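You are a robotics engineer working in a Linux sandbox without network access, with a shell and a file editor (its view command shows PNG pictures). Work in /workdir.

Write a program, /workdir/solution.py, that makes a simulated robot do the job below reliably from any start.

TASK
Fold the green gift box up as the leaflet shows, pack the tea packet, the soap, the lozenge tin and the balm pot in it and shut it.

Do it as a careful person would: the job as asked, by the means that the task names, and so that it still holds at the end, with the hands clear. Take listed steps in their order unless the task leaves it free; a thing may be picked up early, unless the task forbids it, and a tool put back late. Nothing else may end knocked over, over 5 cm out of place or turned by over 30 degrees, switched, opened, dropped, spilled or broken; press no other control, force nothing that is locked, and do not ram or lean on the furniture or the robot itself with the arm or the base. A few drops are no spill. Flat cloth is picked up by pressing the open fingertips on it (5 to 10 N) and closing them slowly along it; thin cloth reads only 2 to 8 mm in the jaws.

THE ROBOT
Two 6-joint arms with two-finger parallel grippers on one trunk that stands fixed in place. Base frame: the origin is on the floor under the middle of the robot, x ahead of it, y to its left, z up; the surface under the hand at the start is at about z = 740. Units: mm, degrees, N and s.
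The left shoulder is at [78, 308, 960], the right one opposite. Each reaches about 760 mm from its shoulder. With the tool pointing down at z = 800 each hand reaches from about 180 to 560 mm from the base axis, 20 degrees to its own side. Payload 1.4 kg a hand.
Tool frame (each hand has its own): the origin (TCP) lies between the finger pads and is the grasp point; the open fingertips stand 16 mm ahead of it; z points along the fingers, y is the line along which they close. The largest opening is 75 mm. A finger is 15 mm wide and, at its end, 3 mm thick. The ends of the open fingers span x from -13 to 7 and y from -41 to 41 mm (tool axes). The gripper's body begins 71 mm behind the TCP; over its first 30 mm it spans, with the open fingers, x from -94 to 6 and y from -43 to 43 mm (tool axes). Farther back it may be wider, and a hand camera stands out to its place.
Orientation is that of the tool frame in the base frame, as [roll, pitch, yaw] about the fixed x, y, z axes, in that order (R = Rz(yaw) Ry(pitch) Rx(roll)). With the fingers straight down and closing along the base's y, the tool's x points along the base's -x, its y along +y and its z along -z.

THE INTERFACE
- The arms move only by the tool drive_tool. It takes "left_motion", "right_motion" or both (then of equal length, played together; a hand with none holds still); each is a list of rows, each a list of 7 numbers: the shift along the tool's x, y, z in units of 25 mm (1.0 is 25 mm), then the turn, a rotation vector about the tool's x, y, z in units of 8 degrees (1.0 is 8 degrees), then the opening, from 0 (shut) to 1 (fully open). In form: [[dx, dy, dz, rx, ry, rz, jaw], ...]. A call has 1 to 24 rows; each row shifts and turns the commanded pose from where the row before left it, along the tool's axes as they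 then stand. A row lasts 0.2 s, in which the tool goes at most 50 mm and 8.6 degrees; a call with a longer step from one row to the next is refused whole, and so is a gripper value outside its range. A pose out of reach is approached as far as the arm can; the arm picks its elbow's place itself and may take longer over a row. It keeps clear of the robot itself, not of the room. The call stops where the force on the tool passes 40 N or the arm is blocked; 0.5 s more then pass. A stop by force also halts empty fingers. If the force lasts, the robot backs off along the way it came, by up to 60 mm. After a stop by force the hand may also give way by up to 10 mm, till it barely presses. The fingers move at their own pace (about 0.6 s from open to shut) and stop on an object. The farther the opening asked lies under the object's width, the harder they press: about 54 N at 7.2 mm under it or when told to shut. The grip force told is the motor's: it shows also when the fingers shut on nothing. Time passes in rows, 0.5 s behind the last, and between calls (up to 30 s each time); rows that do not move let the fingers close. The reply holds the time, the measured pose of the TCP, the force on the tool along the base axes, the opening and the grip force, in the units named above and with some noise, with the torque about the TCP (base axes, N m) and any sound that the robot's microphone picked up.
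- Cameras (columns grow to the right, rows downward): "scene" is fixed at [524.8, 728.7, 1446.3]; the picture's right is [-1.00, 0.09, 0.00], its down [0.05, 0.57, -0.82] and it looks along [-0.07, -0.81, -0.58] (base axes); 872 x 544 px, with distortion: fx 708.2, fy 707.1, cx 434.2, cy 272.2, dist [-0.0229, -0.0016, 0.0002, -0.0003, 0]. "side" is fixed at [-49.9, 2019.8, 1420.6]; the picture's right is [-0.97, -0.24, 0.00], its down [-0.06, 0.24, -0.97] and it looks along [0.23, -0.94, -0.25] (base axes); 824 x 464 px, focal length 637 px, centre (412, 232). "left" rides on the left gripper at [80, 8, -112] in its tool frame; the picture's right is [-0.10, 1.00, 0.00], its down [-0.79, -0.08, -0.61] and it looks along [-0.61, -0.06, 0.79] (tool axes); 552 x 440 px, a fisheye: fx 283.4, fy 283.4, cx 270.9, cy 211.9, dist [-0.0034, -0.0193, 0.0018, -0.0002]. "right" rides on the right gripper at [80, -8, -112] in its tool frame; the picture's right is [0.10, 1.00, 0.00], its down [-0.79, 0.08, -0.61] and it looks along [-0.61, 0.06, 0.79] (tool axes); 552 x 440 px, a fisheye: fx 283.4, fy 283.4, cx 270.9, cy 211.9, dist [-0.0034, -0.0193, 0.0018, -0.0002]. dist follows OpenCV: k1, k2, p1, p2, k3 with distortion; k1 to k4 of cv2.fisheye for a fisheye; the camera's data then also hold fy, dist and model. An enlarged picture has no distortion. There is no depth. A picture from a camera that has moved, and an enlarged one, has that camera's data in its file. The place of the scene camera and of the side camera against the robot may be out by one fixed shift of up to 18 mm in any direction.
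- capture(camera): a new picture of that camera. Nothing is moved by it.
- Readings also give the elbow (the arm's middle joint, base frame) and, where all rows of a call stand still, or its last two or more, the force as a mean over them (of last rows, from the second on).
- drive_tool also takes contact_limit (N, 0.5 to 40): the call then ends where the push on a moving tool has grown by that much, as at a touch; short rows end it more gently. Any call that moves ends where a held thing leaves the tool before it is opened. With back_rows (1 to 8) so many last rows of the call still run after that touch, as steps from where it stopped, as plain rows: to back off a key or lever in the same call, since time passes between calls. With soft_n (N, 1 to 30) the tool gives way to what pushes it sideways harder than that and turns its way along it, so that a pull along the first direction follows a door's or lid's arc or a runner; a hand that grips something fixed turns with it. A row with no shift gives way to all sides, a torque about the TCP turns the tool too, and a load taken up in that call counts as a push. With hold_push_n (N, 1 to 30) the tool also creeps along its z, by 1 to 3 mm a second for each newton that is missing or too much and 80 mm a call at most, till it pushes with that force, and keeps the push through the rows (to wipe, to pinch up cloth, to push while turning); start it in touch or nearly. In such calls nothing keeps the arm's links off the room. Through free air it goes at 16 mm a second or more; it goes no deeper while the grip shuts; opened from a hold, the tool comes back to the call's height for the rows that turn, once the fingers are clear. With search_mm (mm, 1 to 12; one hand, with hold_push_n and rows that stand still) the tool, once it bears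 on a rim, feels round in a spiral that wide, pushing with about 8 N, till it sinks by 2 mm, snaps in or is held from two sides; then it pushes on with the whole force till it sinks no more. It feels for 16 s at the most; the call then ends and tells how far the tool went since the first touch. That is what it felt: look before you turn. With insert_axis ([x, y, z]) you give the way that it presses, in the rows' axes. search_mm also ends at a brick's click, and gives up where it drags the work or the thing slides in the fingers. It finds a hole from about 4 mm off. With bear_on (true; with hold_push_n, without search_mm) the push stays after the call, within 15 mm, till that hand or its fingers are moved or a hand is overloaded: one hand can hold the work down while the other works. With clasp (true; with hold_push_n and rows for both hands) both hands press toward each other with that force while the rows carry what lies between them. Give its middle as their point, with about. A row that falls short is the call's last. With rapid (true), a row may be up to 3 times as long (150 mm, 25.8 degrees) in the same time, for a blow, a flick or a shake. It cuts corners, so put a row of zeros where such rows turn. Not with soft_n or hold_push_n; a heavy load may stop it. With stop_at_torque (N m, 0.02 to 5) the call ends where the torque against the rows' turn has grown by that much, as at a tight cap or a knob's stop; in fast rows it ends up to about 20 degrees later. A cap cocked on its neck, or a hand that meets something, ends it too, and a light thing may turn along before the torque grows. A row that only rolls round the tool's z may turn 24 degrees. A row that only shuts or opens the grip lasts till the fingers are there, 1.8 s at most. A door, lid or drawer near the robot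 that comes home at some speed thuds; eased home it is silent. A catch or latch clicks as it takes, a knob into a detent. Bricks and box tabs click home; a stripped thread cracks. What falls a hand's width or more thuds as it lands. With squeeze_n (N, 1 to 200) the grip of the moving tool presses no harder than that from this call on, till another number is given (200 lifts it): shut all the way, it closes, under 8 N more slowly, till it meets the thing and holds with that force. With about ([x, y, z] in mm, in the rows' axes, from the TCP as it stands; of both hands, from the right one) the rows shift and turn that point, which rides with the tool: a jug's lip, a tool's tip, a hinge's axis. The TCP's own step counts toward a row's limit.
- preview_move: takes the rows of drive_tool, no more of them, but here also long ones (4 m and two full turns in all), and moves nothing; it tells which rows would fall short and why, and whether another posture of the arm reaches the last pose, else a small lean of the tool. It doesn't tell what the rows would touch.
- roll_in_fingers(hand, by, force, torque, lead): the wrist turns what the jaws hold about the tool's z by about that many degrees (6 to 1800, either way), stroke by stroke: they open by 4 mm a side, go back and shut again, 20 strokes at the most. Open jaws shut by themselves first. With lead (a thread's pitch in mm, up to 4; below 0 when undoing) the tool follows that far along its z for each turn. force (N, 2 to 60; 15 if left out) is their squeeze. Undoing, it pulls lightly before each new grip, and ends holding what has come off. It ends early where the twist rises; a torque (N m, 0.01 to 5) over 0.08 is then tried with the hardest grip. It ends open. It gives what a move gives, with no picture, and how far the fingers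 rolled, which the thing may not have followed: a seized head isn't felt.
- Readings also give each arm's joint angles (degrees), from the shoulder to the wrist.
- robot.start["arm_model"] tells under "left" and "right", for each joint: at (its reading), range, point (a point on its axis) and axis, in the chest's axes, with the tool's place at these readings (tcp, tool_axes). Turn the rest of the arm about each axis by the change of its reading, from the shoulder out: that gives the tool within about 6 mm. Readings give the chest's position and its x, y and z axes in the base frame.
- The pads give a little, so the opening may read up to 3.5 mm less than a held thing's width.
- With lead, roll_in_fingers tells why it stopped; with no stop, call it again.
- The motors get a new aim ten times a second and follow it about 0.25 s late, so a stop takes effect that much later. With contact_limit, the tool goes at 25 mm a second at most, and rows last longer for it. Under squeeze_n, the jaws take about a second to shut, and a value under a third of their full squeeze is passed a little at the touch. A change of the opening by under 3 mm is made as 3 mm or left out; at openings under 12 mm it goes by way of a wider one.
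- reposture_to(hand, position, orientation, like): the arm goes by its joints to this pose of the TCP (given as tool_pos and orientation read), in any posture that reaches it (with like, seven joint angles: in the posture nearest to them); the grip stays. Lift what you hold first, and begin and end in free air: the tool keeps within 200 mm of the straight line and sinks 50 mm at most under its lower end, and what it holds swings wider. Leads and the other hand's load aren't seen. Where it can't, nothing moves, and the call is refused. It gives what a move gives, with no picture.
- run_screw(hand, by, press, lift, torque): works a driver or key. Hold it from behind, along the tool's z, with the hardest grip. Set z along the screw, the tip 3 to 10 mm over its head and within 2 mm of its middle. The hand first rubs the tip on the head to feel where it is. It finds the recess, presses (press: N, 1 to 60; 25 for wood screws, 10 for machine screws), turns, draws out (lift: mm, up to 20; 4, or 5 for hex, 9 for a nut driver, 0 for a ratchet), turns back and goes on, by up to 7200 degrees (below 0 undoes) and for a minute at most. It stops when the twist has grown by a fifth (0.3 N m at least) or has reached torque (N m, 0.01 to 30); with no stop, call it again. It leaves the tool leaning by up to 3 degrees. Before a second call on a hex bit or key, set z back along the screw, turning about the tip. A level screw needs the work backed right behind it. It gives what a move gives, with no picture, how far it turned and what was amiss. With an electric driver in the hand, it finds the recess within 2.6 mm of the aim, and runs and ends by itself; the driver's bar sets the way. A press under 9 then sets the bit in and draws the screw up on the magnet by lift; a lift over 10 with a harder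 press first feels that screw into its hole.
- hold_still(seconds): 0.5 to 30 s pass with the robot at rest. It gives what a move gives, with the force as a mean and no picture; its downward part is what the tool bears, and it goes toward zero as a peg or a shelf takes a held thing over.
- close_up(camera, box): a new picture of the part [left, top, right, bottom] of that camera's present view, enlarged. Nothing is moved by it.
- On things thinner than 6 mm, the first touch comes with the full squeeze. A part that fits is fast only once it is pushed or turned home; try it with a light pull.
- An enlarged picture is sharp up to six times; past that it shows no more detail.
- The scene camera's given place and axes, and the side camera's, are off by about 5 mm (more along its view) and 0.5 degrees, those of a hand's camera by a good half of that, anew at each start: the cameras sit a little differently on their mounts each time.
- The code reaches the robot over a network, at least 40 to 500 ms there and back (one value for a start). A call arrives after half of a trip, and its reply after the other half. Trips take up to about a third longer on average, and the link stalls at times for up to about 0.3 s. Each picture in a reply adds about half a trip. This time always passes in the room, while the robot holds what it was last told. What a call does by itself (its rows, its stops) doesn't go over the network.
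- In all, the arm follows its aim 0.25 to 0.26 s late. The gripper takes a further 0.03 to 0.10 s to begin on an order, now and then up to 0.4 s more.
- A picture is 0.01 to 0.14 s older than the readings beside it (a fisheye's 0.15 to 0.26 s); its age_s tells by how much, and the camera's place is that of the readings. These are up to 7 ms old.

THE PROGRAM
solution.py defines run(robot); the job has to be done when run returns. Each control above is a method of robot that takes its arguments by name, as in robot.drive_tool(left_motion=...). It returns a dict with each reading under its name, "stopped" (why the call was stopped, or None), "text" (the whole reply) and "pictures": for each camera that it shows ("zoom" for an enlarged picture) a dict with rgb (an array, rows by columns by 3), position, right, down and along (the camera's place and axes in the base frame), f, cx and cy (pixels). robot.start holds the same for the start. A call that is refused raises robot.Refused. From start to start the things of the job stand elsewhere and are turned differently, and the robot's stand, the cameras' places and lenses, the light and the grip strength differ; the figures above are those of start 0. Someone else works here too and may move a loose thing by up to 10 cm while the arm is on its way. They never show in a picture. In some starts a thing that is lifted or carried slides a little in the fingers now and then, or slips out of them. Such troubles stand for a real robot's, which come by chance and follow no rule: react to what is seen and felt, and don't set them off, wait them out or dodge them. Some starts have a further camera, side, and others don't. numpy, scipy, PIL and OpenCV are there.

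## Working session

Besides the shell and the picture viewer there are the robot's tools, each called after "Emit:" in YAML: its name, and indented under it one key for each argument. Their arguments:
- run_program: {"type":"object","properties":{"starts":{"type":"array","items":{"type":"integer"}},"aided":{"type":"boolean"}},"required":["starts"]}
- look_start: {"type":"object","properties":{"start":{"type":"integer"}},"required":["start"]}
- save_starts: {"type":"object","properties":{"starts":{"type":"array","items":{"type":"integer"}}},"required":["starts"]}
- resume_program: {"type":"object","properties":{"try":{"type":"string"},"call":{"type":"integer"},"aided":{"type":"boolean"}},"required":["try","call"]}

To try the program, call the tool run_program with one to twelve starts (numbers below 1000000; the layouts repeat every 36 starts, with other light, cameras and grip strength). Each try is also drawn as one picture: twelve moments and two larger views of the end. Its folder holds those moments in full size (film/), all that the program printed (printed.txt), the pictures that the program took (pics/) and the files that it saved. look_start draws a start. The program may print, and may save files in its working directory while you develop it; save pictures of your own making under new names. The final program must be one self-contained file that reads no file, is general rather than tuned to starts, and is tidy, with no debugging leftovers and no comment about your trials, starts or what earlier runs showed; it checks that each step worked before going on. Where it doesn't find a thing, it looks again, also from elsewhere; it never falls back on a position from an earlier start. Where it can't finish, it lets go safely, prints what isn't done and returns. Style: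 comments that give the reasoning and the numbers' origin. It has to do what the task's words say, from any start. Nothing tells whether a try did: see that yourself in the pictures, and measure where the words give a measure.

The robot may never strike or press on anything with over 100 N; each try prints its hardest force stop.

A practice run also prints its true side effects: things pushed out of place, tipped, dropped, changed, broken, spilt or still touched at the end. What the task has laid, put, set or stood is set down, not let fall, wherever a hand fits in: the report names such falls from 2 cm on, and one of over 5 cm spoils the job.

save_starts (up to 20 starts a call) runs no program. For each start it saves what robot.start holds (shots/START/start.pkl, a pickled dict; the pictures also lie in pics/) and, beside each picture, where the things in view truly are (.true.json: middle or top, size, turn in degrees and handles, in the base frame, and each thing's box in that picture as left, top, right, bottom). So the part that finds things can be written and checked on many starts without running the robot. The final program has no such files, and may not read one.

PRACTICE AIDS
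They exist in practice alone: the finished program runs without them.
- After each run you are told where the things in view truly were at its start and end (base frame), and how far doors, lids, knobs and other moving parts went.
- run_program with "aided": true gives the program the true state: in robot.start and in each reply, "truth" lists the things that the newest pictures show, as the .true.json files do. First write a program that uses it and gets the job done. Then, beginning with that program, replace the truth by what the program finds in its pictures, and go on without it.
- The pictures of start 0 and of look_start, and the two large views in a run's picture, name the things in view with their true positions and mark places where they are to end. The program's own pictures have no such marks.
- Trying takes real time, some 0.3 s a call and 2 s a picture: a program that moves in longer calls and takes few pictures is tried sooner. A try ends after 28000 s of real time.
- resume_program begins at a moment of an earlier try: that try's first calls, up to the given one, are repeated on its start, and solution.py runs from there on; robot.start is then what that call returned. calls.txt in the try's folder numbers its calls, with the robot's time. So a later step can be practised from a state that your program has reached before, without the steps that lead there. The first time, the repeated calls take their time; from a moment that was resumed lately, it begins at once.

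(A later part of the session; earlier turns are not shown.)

```bash
cd /workdir/src && cat e_bench.py g_job.py
```

```text
# --------------------------------------------------------------------------
# The workplace: looking, getting about, and keeping the box within reach
# --------------------------------------------------------------------------

X, Y = np.eye(3)[:2]
WALL = 48.4   # the box's height


def pad(side, width):
    """The tip of one finger's pad (tool axes); side is +1 or -1 along the tool's y."""
    return TIP + [0, side * width / 2, 0]


def hand(point, closing, pointing=-UP, at=TIP):
    """The tool's pose with its point `at` at a point, and its y and z as given."""
    x = unit(np.cross(closing, pointing))
    return frame(x, np.cross(unit(pointing), x), unit(pointing), point) @ shift(*-np.asarray(at))


def down(toward, tilt):
    """The direction that leans from straight down toward a level one."""
    return toward * sin(tilt) - UP * cos(tilt)


def stand(foot, toward, tilt, width, side, press=0.0):
    """One fingertip at `foot`; the other lies `toward` from it, raised by a tilt of the hand."""
    at = pad(-side, width)
    return Way(hand(foot, side * down(toward, tilt + 90), down(toward, tilt), at), width, -press * UP, at)


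def bearing(way, press):
    """Way points that land on a way point lightly, and then press."""
    return [way._replace(force=-part * UP) for part in (0, 3, 3, press)]


def leaning(arm, point, roll=0.0, least=0):
    """The most upright open hand that the arm can hold at a point, leaning away from the shoulder."""
    out = arm.outward(point)
    upright = hand(point, turn(UP * (90 + roll))[:3, :3] @ out)
    poses = np.array([turn(np.cross(out, UP) * tilt, point) @ upright for tilt in range(least, 61, 5)])
    return Way(poses[np.minimum(arm.slack(poses), 30).argmax()], WIDE)


class Bench:
    """The robot at the table. Way points are in the box's axes unless a method says otherwise."""

    def __init__(self, robot):
        self.rig = Rig(robot)
        self.left, self.right = self.rig.arms
        self.box = Tracker(self.rig)
        self.lying = {}   # where each of the goods was last seen outside the box
        self.packed = set()

    def at(self, x, y, z=0.0):
        """A point of the box in the base frame."""
        return apply(self.box.pose, (x, y, z))

    def clearance(self):
        """A height at which the fingertips pass over the box and the goods."""
        return max(self.box.outline()[:, 2].max(), TABLE + 30) + 40

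    def go(self, arm, way):
        """Travel to a way point in the base frame."""
        self.rig.move(arm, *self.rig.route(arm, way, self.clearance()), speed=45)

    def play(self, arm, *ways, **options):
        self.rig.move(arm, *(placed(self.box.pose, way) for way in ways), **options)

    def hover(self, arm, way):
        """Go above a way point with open fingers, and check the box from there."""
        way, before = placed(self.box.pose, way), self.box.outline()
        self.go(arm, lifted(way._replace(jaw=WIDE), self.clearance() - way.pose[2, 3]))
        self.look(arm)
        if np.linalg.norm(self.box.outline() - before, axis=1).max() > 20:
            raise Setback("the box is not as it was seen before")

    def land(self, arm, way):
        self.play(arm, way, speed=25)
        self.rig.settle(arm)

    def park(self, arm):
        """Take a hand out of the other's way and out of the scene camera's view of the work."""
        rest = leaning(arm, arm.points[0] * [1, 1, 0] + [230, 60 if arm is self.left else -130, TABLE + 200])
        if gap(arm.way.pose, rest.pose)[0] > 1:
            self.go(arm, rest)

    def view(self, arm, target, roll=0.0, tilt=0, height=110.0):
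        """Bring the hand's camera to where it looks at a point of the base frame."""
        # The camera looks ahead by about 35 degrees, and 560 mm is an easy reach.
        back = max(0.7 * (height - 110), np.linalg.norm((target - arm.points[0])[:2]) - 560)
        self.go(arm, leaning(arm, target + UP * height - arm.outward(target) * back, roll, tilt))

    def glance(self, *arms, scene=False):
        """Bring the box's state up to date without moving; False where it isn't found."""
        if self.box.look(*arms, scene=scene):
            return True
        self.box.expect_place(doubt=40)   # someone may have moved it by 100 mm
        return self.box.look(*arms, scene=True)

    def look(self, *arms, scene=False):
        """Glance at the box; where that fails, search for it from above."""
        if self.glance(*arms, scene=scene):
            return
        self.withdraw()
        for roll in (0, 70, -70):
            self.view(self.right, self.at(0, 60), roll, height=220)
            if self.box.look(self.right, scene=True):
                raise Setback("the box had to be searched for")
        raise Trouble("the box is lost from sight")

    def withdraw(self):
        """Let go and take both hands away."""
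        for arm in self.rig.arms:
            free = Way(arm.pose, min(WIDE, arm.width + 20))
            rise = max(0.0, self.clearance() - free.pose[2, 3])
            with suppress(Setback):
                self.rig.move(arm, free, free, lifted(free, rise), speed=20)
        for arm in self.rig.arms:
            with suppress(Setback):
                self.park(arm)

    def achieve(self, done, action, tries):
        """Repeat an action until it is seen to have worked."""
        for _ in range(tries):
            if done():
                return
            try:
                action()
            except Setback as setback:
                print("Trying again:", setback)
                self.withdraw()
                self.box.expect_place(doubt=15)
                with suppress(Setback):
                    self.view(self.right, self.at(0, 30), height=170)
                    self.look(self.right, scene=True)
        if not done():
            raise Trouble(f"it did not come right in {tries} tries")

    def overviews(self):
        """Pairs of pictures, a hand's from above and the scene camera's, that cover the table."""
        self.park(self.left)
        self.park(self.right)
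        scene = self.box.capture()
        for arm, y, roll in ((self.left, 100, 0), (self.right, -120, 0), (self.left, 200, -40),
                             (self.right, 20, 40), (self.right, -300, 0)):
            self.park(self.other(arm))
            self.view(arm, np.array([440, y, TABLE]), roll, height=220)
            yield [self.box.capture(arm), scene]

    def locate(self, *goods):
        """Find goods that lie anywhere before the robot."""
        for pictures in self.overviews():
            found = {good.name: find_good(pictures, good, np.array([420, 0, BOARD]), 380) for good in goods}
            self.lying.update({name: pose for name, pose in found.items() if pose is not None})
            goods = [good for good in goods if found[good.name] is None]
            if not goods:
                return
        raise Trouble(f"the {goods[0].name} is not to be seen")

    def survey(self):
        """Find the blank, the goods and the free part of the table."""
        box = self.box
        if not any(box.find_flat_blank(picture) > 0.3 and box.learn([picture])
                   for pictures in chain([[box.capture()]], self.overviews()) for picture in pictures):
            raise Trouble("the blank is not to be seen")
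        # Views in several postures of the wrists teach the hands' errors.
        pictures = []
        for arm, views in ((self.right, ((0, 120, 0, 0), (60, 0, 75, 0), (60, 180, -75, 25))),
                           (self.left, ((60, -170, 0, 0), (0, -150, -60, 0)))):
            self.park(self.other(arm))
            for x, y, roll, tilt in views:
                with suppress(Setback):
                    self.view(arm, self.at(x, y), roll, tilt)
                    self.look(arm, scene=not roll)
                    pictures += box.latest
        self.locate(*GOODS)
        self.park(self.left)
        box.place_cameras(*pictures)
        middles = np.array([pose[:3, 3] for pose in self.lying.values()])
        normal, edge = find_edge(pictures, np.vstack([box.outline(), middles]))
        # Free is the strip between the table's edge and the far side of the blank
        # or the goods, up to the board, which ends 55 mm from a thing's middle.
        self.table = np.array([normal, np.cross(UP, normal)]).T
        blank, goods = box.outline() @ self.table, middles @ self.table
        self.room = (np.array([edge, blank[:, 1].min() - 60]),
                     np.array([max(blank[:, 0].max(), goods[:, 0].max()) + 10, goods[:, 1].min() - 55]))

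    def other(self, arm):
        return self.left if arm is self.right else self.right

    def slack(self, places, plan):
        """For each place of the box, the millimetres to spare in reach and room.

        A plan gives for each arm the way points that it has to reach.
        """
        slacks, low = [], []
        for arm, ways in plan.items():
            for way in ways:
                slacks.append(arm.slack(places @ way.pose, arm.strain(placed(self.box.pose, way))))
                tips = apply(way.pose, [pad(side, way.jaw + 10) for side in (1, -1)])
                low += [tip for tip in tips if tip[2] < 10]

        def spots(points):
            return (np.array(points) @ places[:, :3, :3].transpose(0, 2, 1) + places[:, None, :3, 3]) @ self.table

        # Flaps may hang over the table's edge; the base, the lid's middle and fingertips may not.
        borne = spots([*corners((-70, 70), (-70, 70), [0]), (0, 250, 0), *low])
        whole = spots([*apply(inv(self.box.pose), self.box.outline()), *low])
        return np.min([*slacks, (borne - self.room[0]).min((1, 2)), (self.room[1] - whole).min((1, 2))], 0)

    def arrange(self, *needs):
        """Move the box, if need be, to where one plan of each need can be carried out.

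        A need is a dict of plans. Gives the key of the first need's best plan.
        """
        def slack(places):
            return np.min([np.max([self.slack(places, plan) for plan in need.values()], 0) for need in needs], 0)

        here = self.box.pose[None]
        if slack(here) < 6:
            handle = self.box.angle("right side") > 70
            steps = np.array(corners(*[range(-180, 181, 12)] * 2, range(-70, 71, 5) if handle else [0]))
            places = lying(*(steps + self.box.state[Tracker.PLACE]).T)
            room = self.slack(places, {})
            roomy = room >= min(0, room.max() - 15)
            places, spare = places[roomy], slack(places[roomy])
            best = (np.minimum(spare, 25) - 0.03 * np.linalg.norm(steps[roomy] * [1, 1, 2], axis=1)).argmax()
            if spare[best] > slack(here) + 8:   # a smaller gain is lost in the move's own error
                (self.carry if handle else self.slide)(places[best])
        return max(needs[0], key=lambda key: min(20, self.slack(self.box.pose[None], needs[0][key])))

    def slide(self, goal):
        """Draw the blank over the table under a fingertip, which cannot turn it."""
        arm, box = self.right, self.box
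        across = np.cross(UP, arm.outward(self.at(0, 30))) @ box.pose[:3, :3]
        way = stand(np.array([0, 30, HALF]), across, 0, 10, 1)
        self.go(arm, placed(box.pose, lifted(way, 8)))
        # The pad grips the card better than the table does, which takes 0.75 of the press.
        force = 6 * (0.75 * unit((goal - box.pose)[:3, 3]) - UP)
        self.play(arm, *bearing(way, 6))
        self.rig.move(arm, *(placed(pose, way)._replace(force=force) for pose in (box.pose, goal)), speed=12)
        box.expect_place(shift(*(arm.pose - arm.way.pose)[:3, 3]) @ goal, 15)
        self.rig.move(arm, Way(arm.pose), lifted(Way(arm.pose, WIDE), 100))
        self.look(arm, scene=True)

    def carry(self, goal):
        """Move the box by its right side."""
        arm, box = self.right, self.box
        point = (87, 0, 28 if self.packed else 18)   # above the goods
        free = max((Way(hand(point, side * X, down(Y, tilt)), 40) for tilt in (0, 15, -15) for side in (1, -1)),
                   key=lambda way: min(10, *arm.slack(np.array([box.pose, goal]) @ way.pose)))
        self.park(self.left)
        self.hover(arm, free)
        self.land(arm, free)
        self.play(arm, free._replace(jaw=0), squeeze_n=20)
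        self.rig.move(arm, placed(goal, free._replace(jaw=0)), speed=15, spin=4)
        box.expect_place(goal, 12)
        self.play(arm, free, free, lifted(free, 40), lifted(free._replace(jaw=WIDE), 90))
        box.expect("right side")
        self.look(arm, scene=True)


# --------------------------------------------------------------------------
# Packing, and the whole job
# --------------------------------------------------------------------------

def grip(good, tilt):
    """The open hand across a thing's width, in the thing's axes, 4 mm above its foot."""
    return Way(hand((-5, 0, 4), Y, down(X, tilt)), good.size[1] + 20)


def place_of(good, yaw=0):
    return shift(*good.place, HALF) @ turn(UP * yaw)


class Job(Folder):
    def pick_turn(self, good, arm, tilt):
        """The best way round to take a thing as it lies, and the slack that leaves."""
        length, width, _ = good.size
        feet = np.array([self.lying[good.name] @ turn(UP * yaw) for yaw in range(0, 360, 180 if length > width else 15)])
        way = grip(good, tilt)
        slack = np.minimum(arm.slack(feet @ way.pose), arm.slack(feet @ lifted(way, 65).pose))
        best = (np.minimum(slack, 25) - np.abs(arm.posture(feet @ way.pose)[:, 5]) / 20).argmax()
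        return feet[best], slack[best]

    def packing_plans(self, good):
        """The hands, tilts and turns with which a thing can be both taken and put in."""
        # Past 30 degrees the hand's camera would come down on the box's side.
        slacks = {(arm, tilt): self.pick_turn(good, arm, tilt)[1]
                  for tilt in (15, 22, 8, 30) for arm in (self.right, self.left)}
        least = min(8, max(slacks.values()))
        return {(arm, tilt, yaw): {arm: [lifted(placed(place_of(good, yaw), grip(good, tilt)), height)
                                         for height in (0, 65)]}
                for (arm, tilt), slack in slacks.items() if slack >= least for yaw in (0, 180)}

    def see_good(self, good, arm, near, reach):
        """A thing's pose from a hand's picture and the scene camera's, or None."""
        around = near + np.array(corners(*[(-reach - 40, reach + 40)] * 2, [0]))
        return find_good([self.box.capture(arm), self.box.close_up(around)], good, near, reach)

    def take(self, good, arm, tilt):
        """Grip a thing, looking twice on the way down in case it has been moved; gives its pose."""
        rig, way, width = self.rig, grip(good, tilt), good.size[1]
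        foot = self.pick_turn(good, arm, tilt)[0]
        self.go(arm, lifted(placed(foot, way._replace(jaw=WIDE)), 70))
        for height, speed in ((28, 12), (0, 6)):
            del self.lying[good.name]   # if anything goes wrong now, it has to be searched for
            seen = self.see_good(good, arm, foot[:3, 3], 30)
            if seen is None:
                raise Setback(f"the {good.name} is not where it was")
            self.lying[good.name] = seen
            before, (foot, slack) = foot, self.pick_turn(good, arm, tilt)
            if height:
                ways = rig.route(arm, lifted(placed(foot, way), height), foot[2, 3] + 55)
            else:
                foot = shift(*(foot - before)[:2, 3], 0) @ before
                ways = [placed(foot, lifted(way, 24)), placed(foot, way)]
            if slack < -5 or (not height and gap(foot, before)[0] > 12):
                raise Setback(f"the {good.name} lies otherwise than it seemed")
            rig.move(arm, *ways, speed=speed)
            if height:
                rig.settle(arm)
        del self.lying[good.name]
        if (arm.pose - arm.way.pose)[2, 3] > 9:
            raise Setback(f"a finger has landed on something beside the {good.name}")
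        rig.move(arm, placed(foot, way._replace(jaw=0)), squeeze_n=good.squeeze)
        if not width - 6 < arm.width < width + 4:
            raise Setback(f"the fingers missed the {good.name}")
        return foot

    def bring(self, arm, way):
        """Carry a held thing to above a way point of the base frame, well clear of the walls."""
        height = TABLE + WALL + 30
        self.rig.move(arm, *self.rig.route(arm, lifted(way, height - apply(way.pose, TIP)[2]), height + TIP[2]),
                      speed=30, holding=True)

    def set_down(self, good, arm, way):
        """Lower a held thing until it bears, at a way point of the base frame, and let go."""
        rig = self.rig
        rig.settle(arm, holding=True)
        rig.move(arm, lifted(way, 24), speed=14, holding=True)
        rig.settle(arm, holding=True)
        rig.move(arm, way, way._replace(force=-2 * UP), speed=6, holding=True)
        # The fingers open only 4 mm a side, to stay clear of the walls and the other goods.
        free = Way(arm.pose, good.size[1] + 8)
        rig.move(arm, free, free, free, lifted(free, WALL), speed=15)
        rig.move(arm, lifted(free._replace(jaw=WIDE), 90))

    def pack(self, good):
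        """Take a thing from where it lies and set it down at its place in the box."""
        box = self.box
        if good.name not in self.lying:
            self.locate(good)
        waiting = [good] + [other for other in GOODS if other is not good and other.name in self.lying]
        arm, tilt, yaw = self.arrange(*map(self.packing_plans, waiting))
        self.park(self.other(arm))
        held = grip(good, tilt)._replace(jaw=0)
        taken, inside = placed(self.take(good, arm, tilt), held), placed(place_of(good, yaw), held)
        try:
            self.bring(arm, placed(box.pose, inside))
            if not self.glance(arm):
                raise Setback("the box is not where it was")
            self.bring(arm, placed(box.pose, inside))
            self.set_down(good, arm, placed(box.pose, inside))
        except Setback:
            if arm.jaw == 0 and arm.width > good.size[1] - 6:   # still held: never let it fall
                self.bring(arm, taken)
                self.set_down(good, arm, taken)
            raise
        box.expect_place(doubt=3)
        self.look(arm)
        seen = self.see_good(good, arm, self.at(*good.place, HALF), 30)
        if seen is not None:
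            if fits_place(good, inv(box.pose) @ seen):
                self.packed.add(good.name)
            else:
                self.lying[good.name] = seen

    def raise_flap(self, fold, least, tilt):
        """Bring a side or a wing to stand by itself at `least` degrees."""
        def action():
            if self.box.angle(fold) < 50:
                self.pinch(fold, 135)
            else:
                self.flatten(fold, tilt)

        self.achieve(lambda: self.box.angle(fold) >= least, action, 12)

    def lift_flap(self, fold, least):
        """Bring a flap to `least` degrees and not far beyond."""
        self.achieve(lambda: self.flap(fold)[1] >= least,
                     lambda: self.pinch(fold, 2 * max(least + 3, self.flap(fold)[1] + 10)), 12)

    def fold_sides(self):
        # The flat ears keep a side from being laid over any farther than gives 85 degrees.
        for fold in ("right side", "left side"):
            self.raise_flap(fold, 79, 24)

    def fold_ears(self, ends=("front", "back")):
        # A front ear has to end in the slit of the double wall; a back ear that
        # stands out would jam the back wall.
        for end in ends:
            least, hold, release = (76, 2, 92) if end == "front" else (84, 12, 106)
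            for fold in (f"right {end} ear", f"left {end} ear"):
                self.achieve(lambda: self.box.angle(fold) >= least, lambda: self.fold_ear(fold, hold, release), 5)

    def fold_front(self):
        box = self.box
        if box.locked:
            return
        if box.angle("front") < 10:
            self.lift_flap("inner", 50)
            self.achieve(lambda: box.angle("top") >= 40 and self.flap("inner")[1] >= 88, self.crease_top, 4)
        self.lift_flap("front", 38)
        self.achieve(lambda: box.angle("front") > 80 and self.rig.clicks >= 2, self.roll_front, 6)
        for fold, angle in TRAY.items():
            box.expect(fold, angle, 0.3)
        box.locked.update(TRAY)

    def fold_lid_flaps(self):
        # The wings have to lean in to miss the sides. The tuck is left springy:
        # pressing on the front wall from inside, it is what keeps the lid shut.
        for fold in ("right wing", "left wing"):
            self.raise_flap(fold, 90, 4)
        self.lift_flap("tuck", 50)
        self.fold_ears(["back"])
        self.achieve(lambda: self.box.angle("back") >= 24, self.crease_back, 3)

    def pack_goods(self):
        for good in GOODS:
            self.achieve(lambda: good.name in self.packed, lambda: self.pack(good), 6)

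    def shut(self):
        self.achieve(lambda: self.box.angle("back") > 84 and self.box.angle("back") + self.box.angle("lid") > 176,
                     self.shut_lid, 4)
        self.park(self.left)

    def steps(self):
        return [("find the blank and the goods", self.survey),
                ("fold the sides up", self.fold_sides),
                ("fold the ears in", self.fold_ears),
                ("fold the front wall and lock its tabs", self.fold_front),
                ("fold the lid's flaps", self.fold_lid_flaps),
                ("pack the goods", self.pack_goods),
                ("shut the box", self.shut)]


def fits_place(good, pose):
    """Whether a thing (box's axes) leaves room for the others and for the lid's flaps."""
    outline = apply(pose, good_outline(good)[0])[:, :2]
    return pose[2, 3] < 12 and (np.abs(outline - good.place) < np.divide(good.size[:2], 2) + (9, 7)).all()
```

```bash
cd /workdir/src && cat f_fold.py full.py mk
```

```text
# --------------------------------------------------------------------------
# Folding
# --------------------------------------------------------------------------

def set_after(peak):
    """The angle that a crease keeps of the largest one it had: about half, and 0.6 if held there."""
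    return max(0.0, 0.53 * (peak - 4))


def astride(fold, side):
    """Makes way points with one fingertip `foot` mm inside a crease and the other beyond it."""
    panel = PANELS[fold]
    # The fingers are wedges of 37 degrees: set upright, they pass between the front ears.
    aside = turn((0, -18 * ("front" in lineage(fold)), 0), TIP)

    def way(foot, tilt, width, press=0.0):
        standing = stand(panel.hinge + HALF * UP - foot * panel.out, panel.out, tilt, width, side, press)
        return standing._replace(pose=standing.pose @ aside)

    return way


# Which way the tool's y points where it matters: clear of the ears, and of the tuck.
SIDES = {"front": [1], "top": [1], "inner": [1], "right wing": [1], "left wing": [-1]}
# The tray's folds once the tabs are home, as measured on the folded box.
TRAY = {"front": 89.6, "top": 84, "inner": 96, "right side": 89.3, "left side": 89.3,
        "right front ear": 90, "left front ear": 90}


class Folder(Bench):
    """The ways of folding the card. Each ends with a look at what it has done."""

    def flap(self, fold):
        """A flap's length, and its angle to the table."""
        panel = PANELS[fold]
        if fold == "inner":
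            return 47.5, self.box.angle("top") + self.box.angle("inner")
        if fold == "front":   # the finger meets the far crease of the wall's top
            return 53.0, self.box.angle("front") + 4
        return ((panel.outline - panel.hinge[:2]) @ panel.out[:2]).max(), self.box.angle(fold)

    def straddle(self, fold, foot, tilt):
        """Get the box to where the right hand can tilt astride a crease; gives its way maker."""
        ways = [astride(fold, side) for side in SIDES.get(fold, (1, -1))]
        return self.arrange({way: {self.right: [lifted(way(foot, 0, WIDE), 70), way(foot, 0, WIDE, 20),
                                                way(foot, tilt, 50, 20)]} for way in ways})

    def see_flap(self, fold, angle, doubt):
        """Look at a flap that has been worked on; what hangs on it may have been bent too."""
        self.box.expect_place()
        for other in FOLDS:
            if fold in lineage(other) and other != "top":
                self.box.expect(other, doubt=8)
        self.box.expect(fold, angle, doubt)
        self.look(self.right, scene=True)

    def pinch(self, fold, most):
        """Turn a flap up, to `most` degrees, between a finger on its parent and one behind its edge.

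        A low flap only comes up a little and slips off, but keeps a part of
        that, so each pinch gets a better hold than the one before.
        """
        arm, press, squeeze = self.right, 22.0, 14   # pressed harder than pulled, the inner fingertip stays put
        way = self.straddle(fold, 25, 32)
        length, start = self.flap(fold)
        edge = length * max(0, cos(start))
        low = start < 10   # then the outer fingertip has to bear on the table to catch the edge
        first = -2.5 if low else 2
        foot = min(WIDE - edge - (6 if low else 3), 0.85 * length)
        wide = way(foot if low else min(foot, WIDE - edge - 15), first, WIDE)
        self.hover(arm, wide)
        self.land(arm, lifted(wide, 6))
        landed = way(foot, first, WIDE, press)
        landed = landed._replace(at=pad(-np.sign(landed.at[1]), 30)) if low else landed
        self.play(arm, lifted(landed, 4), *bearing(landed, press), speed=10)
        width, jaw = foot + edge, foot + edge - 32
        self.play(arm, way(foot, first, width, press)._replace(jaw=jaw, at=landed.at), squeeze_n=squeeze)
        # While the edge sticks to the pad, tilting the hand about the inner fingertip
        # turns the flap. Once it leads the hand by 50 degrees it slides, and the jaws shut.
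        ways, tilt, lead = [way(foot, 4, width, press)._replace(jaw=jaw)], 4, start
        while tilt < 40 and (lead < 56 or tilt < 24):
            if not arm.reaches(placed(self.box.pose, way(foot, tilt + 4, width, press))):
                break
            tilt += 4
            lead = asin(min(0.95, sin(start - first) + foot * (sin(tilt) - sin(first)) / length))
            width = min(width, foot * cos(tilt) + length * cos(lead))
            ways.append(way(foot, tilt, width - 4, press)._replace(jaw=jaw))
        self.play(arm, *ways)
        peak = tilt + lead
        if lead > 46 or (lead > 30 and arm.width < jaw + 2):
            # The card and the pads' give take 5 mm of the opening.
            least = np.clip(foot * cos(tilt) + length * cos(most - tilt) + 5, 9, max(9, arm.width))
            self.play(arm, *(way(foot, tilt, w, press) for w in np.linspace(arm.width, least, 8)[1:]), squeeze_n=20)
            peak = tilt + acos((arm.width - 5 - foot * cos(tilt)) / length)
        opening = np.linspace(arm.width, WIDE, int((WIDE - arm.width) / 15) + 2)
        self.play(arm, *(way(foot, tilt, w, 6) for w in opening), way(foot, tilt, WIDE),
                  lifted(way(foot - 8, tilt, WIDE), 15), lifted(way(20, tilt / 2, WIDE), length + 15),
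                  lifted(way(foot, 0, WIDE), length + 50))
        kept = (start + set_after(peak)) / 2
        if fold == "inner":   # the stiffer crease next to it takes a sixth
            self.box.expect("top", kept / 6, 4)
            kept *= 5 / 6
        self.see_flap(fold, kept, 8 + abs(set_after(peak) - start) / 4)

    def flatten(self, fold, tilt):
        """Lay a half raised flap over onto its parent, so that it springs back to upright.

        The hand's `tilt` sets how low the outer fingertip holds it.
        """
        arm = self.right
        length, start = self.flap(fold)
        foot = length + 7
        way = self.straddle(fold, foot, 26)
        wide = way(min(foot, WIDE - length * cos(start) - 15), 6, WIDE)
        self.hover(arm, wide)
        self.land(arm, lifted(wide, 6))
        self.play(arm, lifted(way(foot, 8, WIDE), 4), *bearing(way(foot, 8, WIDE), 18), speed=10)
        self.play(arm, *(way(foot, 24, width, 18) for width in range(62, 19, -6)), squeeze_n=25)
        if tilt < 24:
            self.play(arm, way(foot, tilt, 22, 18), way(foot, tilt, 22, 18)._replace(at=TIP))
        self.rig.wait(4)
        self.play(arm, way(foot, 24, 20, 10), *(way(foot, 24, width, 8) for width in range(30, 76, 9)),
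                  way(foot, 16, WIDE), lifted(way(40, 12, WIDE), 20), lifted(way(40, 0, WIDE), length + 50))
        self.see_flap(fold, 90, 8)

    def fold_ear(self, fold, hold, release):
        """Take an ear by its faces and roll the wrist about its upright crease.

        It is held at 165 degrees for `hold` seconds, and let go at `release`
        degrees, since bending it back any farther would undo the crease.
        """
        box, panel = self.box, PANELS[fold]
        inward = -np.sign(panel.hinge[0]) * X
        corner = -86.3 * inward + panel.hinge[1] * Y
        up = -down(inward, 90 - np.clip(box.angle(panel.parent), 87, 90))
        axis = up * np.cross(panel.out, inward)[2]
        length, start = self.flap(fold)
        # The wrist's range leaves one way round for each ear: the fingers' broad
        # side points to the tip of a right ear, and to the crease of a left one.
        ahead, radius, height = (-panel.out, 30, 22) if fold.startswith("right") else (panel.out, length - 4, 28)
        flat = hand(corner + height * up + radius * panel.out, np.cross(ahead, up), -up)

        def way(angle, jaw=0.0, press=0.0):
            # Pressing down through the ear keeps the box from turning along.
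            pose = turn(axis * angle, corner) @ flat
            return Way(pose, jaw, -press * UP, apply(inv(pose), corner - panel.out * max(0, angle) * 0.3))

        keys = [lifted(way(start), 60), way(80), way(165, 0, 14)]
        arm = self.arrange({arm: {arm: keys} for arm in (self.right, self.left)})
        self.park(self.other(arm))
        self.hover(arm, way(start))
        start = box.angle(fold)
        self.land(arm, way(start, 40))
        self.play(arm, way(start), squeeze_n=40)
        self.play(arm, *(way(angle, 0, 6 + angle / 20) for angle in np.linspace(start, 165, 14)))
        self.rig.wait(hold)
        self.play(arm, *(way(angle, 0, (angle - 70) / 8) for angle in np.linspace(150, release, 4)),
                  way(release), way(release, 30), way(release, 30),
                  lifted(way(release, 30), 45), lifted(way(release, WIDE), 80))
        box.expect_place(doubt=15)
        box.expect(panel.parent)
        box.expect(fold, 80, 20)
        self.look(arm, scene=True)
        self.park(self.left)

    def crease_top(self):
        """Crease the wall's top, which is too narrow to yield before the inner wall does.

        The fingertips clamp the 6 mm strip right at the table, like a folding brake, and tip it.
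        """
        arm, press = self.right, 22.0
        way = self.straddle("top", 10, 40)
        self.hover(arm, way(18, 2, WIDE))
        self.land(arm, lifted(way(18, 2, WIDE), 6))
        self.play(arm, *bearing(way(18, 2, WIDE), press), speed=10)
        self.play(arm, way(18, 10, 50, press), way(18, 10, 30, press), squeeze_n=200)
        for hold in (0, 5, 15):   # each round starts from the last one's angle: 65, 90, then 105 degrees
            self.play(arm, way(18, 0, 24, press), way(8, 0, 12, press), way(1, 0, 2, press)._replace(jaw=0), speed=6)
            self.play(arm, way(1, 40, 2, 14)._replace(jaw=0))
            self.rig.wait(hold + 0.5)
            self.play(arm, way(4, 15, 14), lifted(way(18, 0, 34), 3))
            self.play(arm, *bearing(way(18, 0, 34), press), speed=10)
        self.play(arm, way(18, 0, 34), lifted(way(15, 0, 60), 90), lifted(way(15, 0, WIDE), 100))
        self.box.expect("inner", 40)
        self.see_flap("top", 58, 1)

    def roll_front(self):
        """Stand the front wall up and roll the inner wall over the ears, with the left hand.

        One fingertip follows the wall's outside while the other leads the inner
        wall over and down; the right hand holds the base meanwhile.
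        """
        left, right, box = self.left, self.right, self.box
        start = box.angle("front")

        def ways(aside):
            def way(front, radius, lean, width, force=(0, 0), off=2.0):
                at = pad(1, width)
                point = PANELS["front"].hinge + 10 * X - radius * down(Y, 90 - front) + off * down(Y, -front)
                # Leaning sideways gives the reach that is lost as the hand comes upright.
                tilt = aside * max(0, 1 - lean / 30)
                pose = hand(point, -down(Y, lean + 90), down(Y, lean) * cos(tilt) - X * sin(tilt), at)
                return Way(pose, width, (0, *force), at)

            return [way(start, 85, 52, 52, off=9), way(start, 37, 52, 52, off=9), way(start + 5, 37, 52, 45),
                    way(70, 37, 42, 45, (2, 0)), way(90, 37, 30, 45, (4, 0)), way(90, 37, 0, 42, (4, -2)),
                    way(90, 26, 0, 31, (2, -4)), way(90, 16, 0, 19, (1, -4)), way(90, 14, 0, 8)._replace(jaw=0),
                    *(way(93, 14, -8, 8, (2, -push))._replace(jaw=0) for push in (6, 18, 18, 4)),
                    way(90, 15, 0, 30, off=12), way(90, 70, 0, 50, off=22), way(70, 130, 20, WIDE, off=22)]

        pin = stand(np.array([18, 30, HALF]), -Y, 30, 14, 1, 16)
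        aside = self.arrange({aside: {left: ways(aside), right: [pin]} for aside in (30, 40)})
        first, *rest = ways(aside)
        self.go(right, placed(box.pose, lifted(pin, 8)))
        self.play(right, *bearing(pin, 16))
        box.expect_place(doubt=4)
        self.hover(left, first)
        self.land(left, first)
        for way in rest:   # the pause after each lets the soft arm catch up
            self.play(left, way, speed=12, squeeze_n=200)
        self.play(right, lifted(pin, 0), lifted(pin, 60))
        self.park(right)
        box.expect_place()
        box.watch_creases("front", "top")
        box.outcomes = [TRAY, {"front": 50, "inner": 55}]   # held, or sprung open again
        self.look(left, scene=True)
        self.park(left)
        if box.angle("front") > 80:
            self.press_tabs()
        else:   # green against green, these two do not show
            box.expect("top", 58)
            box.expect("inner", 55)

    def press_tabs(self):
        """Press on the wall's top: it takes about 25 N to click the tabs into their slots."""
        arm = self.right
        end = np.array([-2.5, 0, 14.8])   # the middle of the fingers' ends, which slope by 12 degrees
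        ways = {side: Way(hand((0, -72, WALL + 2), side * X, -UP, end) @ turn((0, 12, 0), end), 3, -28 * UP, end)
                for side in (1, -1)}
        way = ways[self.arrange({side: {arm: [lifted(way, 40), way]} for side, way in ways.items()})]
        self.hover(arm, way)
        self.land(arm, lifted(way, 8))
        self.play(arm, *bearing(way, 28), way, way)
        self.play(arm, lifted(way, 0), lifted(way._replace(jaw=WIDE), 60))
        self.box.expect_place(doubt=4)
        self.look(arm, scene=True)

    def crease_back(self):
        """Break the crease of the back wall by tipping the empty tray over it.

        Otherwise a push on the lid would bend only the lid's own crease.
        """
        arm, hinge = self.right, PANELS["back"].hinge
        first = hand((0, -72.6, 24), -Y, down(-X, 33))

        def way(angle, jaw=0.0):
            pose = turn(-X * angle, hinge) @ first
            return Way(pose, jaw, -1.5 * sin(angle) * UP, apply(inv(pose), hinge))

        self.arrange({"back": {arm: [lifted(way(0), 60), way(0), way(40), way(78)]}})
        self.hover(arm, way(0))
        self.land(arm, way(0, 45))
        self.play(arm, way(0), squeeze_n=30)
        tipping = [way(angle) for angle in np.linspace(0, 78, 12)]
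        self.play(arm, *tipping)
        self.rig.wait(8)
        self.play(arm, *tipping[::-1], way(0), way(0, 45), way(0, 45), lifted(way(0, 45), 50), lifted(way(0, WIDE), 90))
        self.box.expect_place(doubt=10)
        self.box.expect("back", 32, 10)   # the lid's weight takes a few degrees
        self.box.expect("lid")
        self.look(arm, scene=True)

    def shut_lid(self):
        """Wipe the back wall and the lid over with the right hand; the left leads the tuck in."""
        left, right, box = self.left, self.right, self.box

        def finger(y, z, lean, push=0.0):
            return Way(hand((0, y, z), -Y, down(Y, lean)), 3, push * Y)

        def wiper(back, lid, radius=62, push=0.0, pull=0.0, off=0.0):
            # One fingertip is on the lid, `radius` from its crease; the other trails
            # it to the middle of the back wall and holds that upright.
            angles = [{"back": back, "lid": lid}.get(fold, 0) for fold in FOLDS]
            pose = panel_poses(np.eye(4), angles)[NAMES.index("lid")]
            point = apply(pose, PANELS["lid"].hinge + (0, radius, -2 - off))
            span = (0, 77, 32) - point
            lean = min(50, heading(span[1], -span[2]) % 360)
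            width = np.clip(min(np.linalg.norm(span), (point[2] - 30) / sin(lean)), 3, WIDE)
            at = pad(1, width)
            tool = hand(point, down(-Y, lean + 90), down(-Y, lean) * cos(25) - X * sin(25), at)
            return Way(tool, width, pose[:3, 2] * push - pull * Y, at)

        back, lid = box.angle("back"), box.angle("lid")
        keys = [(back, lid, 120, 0, 0, 20), (back + 5, lid, 120, 0.3, 0, 0), (85, lid, 95, 1, 0, 0),
                (90, max(25, lid), 65, 1.6, 0, 0), (90, max(52, lid), 62, 1.8, 0, 0), (90, 66, 62, 1.8, 0.5, 0)]
        behind, fence = wiper(back, lid, 185, off=20), finger(-80, 25, 45)
        # The side of the finger pushes the tuck level over the front wall.
        leading = [finger(y, z, 20, push) for y, z, push in (
            (-108, 72, 0), (-101, 71, 0), (-94, 70, 0.2), (-88, 68, 0.5), (-82, 66, 1), (-76, 63, 1.5),
            (-70, 62, 2), (-65, 61, 2.5), (-60, 61, 3))]
        self.arrange({"lid": {right: [behind, wiper(90, 90), *(wiper(*key) for key in keys)],
                              left: [fence, leading[-1]]}})
        self.park(left)
        self.go(right, placed(box.pose, behind))
        self.land(right, wiper(*keys[0]))
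        self.hover(left, finger(-95, 25, 45))
        self.play(left, finger(-90, 50, 45))
        self.land(left, fence)   # it keeps the box from sliding away
        for a, b in zip(keys, keys[1:]):
            self.play(right, *(wiper(*key) for key in np.linspace(a, b, 5)[1:]), speed=12)
        self.play(left, finger(-120, 35, 45), finger(-115, 72, 20))
        self.rig.settle(left)
        for lefts, rights in (
                (leading, [wiper(90, 68, 62, 1.8, pull) for pull in np.linspace(0.5, 2, 9)]),
                ([finger(-62, 56, 20, 3)], [wiper(90, lid, 62, lid / 4 - 15, 2) for lid in np.linspace(68, 82, 6)]),
                ([finger(-70, 56, 20, 1), finger(-95, 60, 20)], [wiper(90, 85, 62, 5, 1.5)])):
            self.rig.move_both({left: [placed(box.pose, way) for way in lefts],
                                right: [placed(box.pose, way) for way in rights]}, speed=8)
        self.play(right, wiper(90, 90, 62, 6, 1.5), wiper(90, 90, 62, 10, 1.5), speed=8)
        self.rig.wait(15)   # the creases settle, and then the tuck's friction holds the lid
        free = wiper(90, 90)._replace(pose=shift(0, 10, 8) @ wiper(90, 90).pose)
        self.play(right, wiper(90, 90), free, lifted(free, 90))
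        self.play(left, finger(-110, 130, 30)._replace(jaw=WIDE))
        box.watch_creases("back", "lid", "right side", "left side")
        box.expect_place(doubt=10)
        for fold in ("back", "lid", "tuck", "right wing", "left wing"):
            box.expect(fold, 90)
        self.park(right)
        self.look(left, scene=True)


FIRST,LAST_STEP=0,7
def script(j):
    for what,step in j.steps()[FIRST:LAST_STEP]:
        step()
        if step==j.survey: log(j.rig.robot.n,'room',round(heading(*j.table[:2,0])),*np.r_[j.room].astype(int))
#!/usr/bin/env python3
# mk script.py [run# mark] -> solution.py (dev build)
import sys,glob,base64,zlib,pickle,py_compile
s=''.join(open(f).read() for f in sorted(glob.glob('/workdir/src/[a-z]_*.py')))+open('/workdir/src/'+sys.argv[1]).read()
ck=None
if len(sys.argv)>2:
    m=sys.argv[3]; f=glob.glob(f'/workdir/runs/{sys.argv[2].replace(".","_start")}/'+(f'k{int(m[1:]):04d}.pk' if m[0]=='k' else f'ck_{m}.pk'))[0]; b=open(f,'rb').read(); b=pickle.loads(b)[0] if m[0]=='k' else b; ck=base64.b64encode(zlib.compress(b)).decode(); print('resume',f.split('/')[-2],pickle.loads(b)['n'])
open('/workdir/solution.py','w').write(s+f'\nCHECK={ck!r}\n'); py_compile.compile('/workdir/solution.py',doraise=True)
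```

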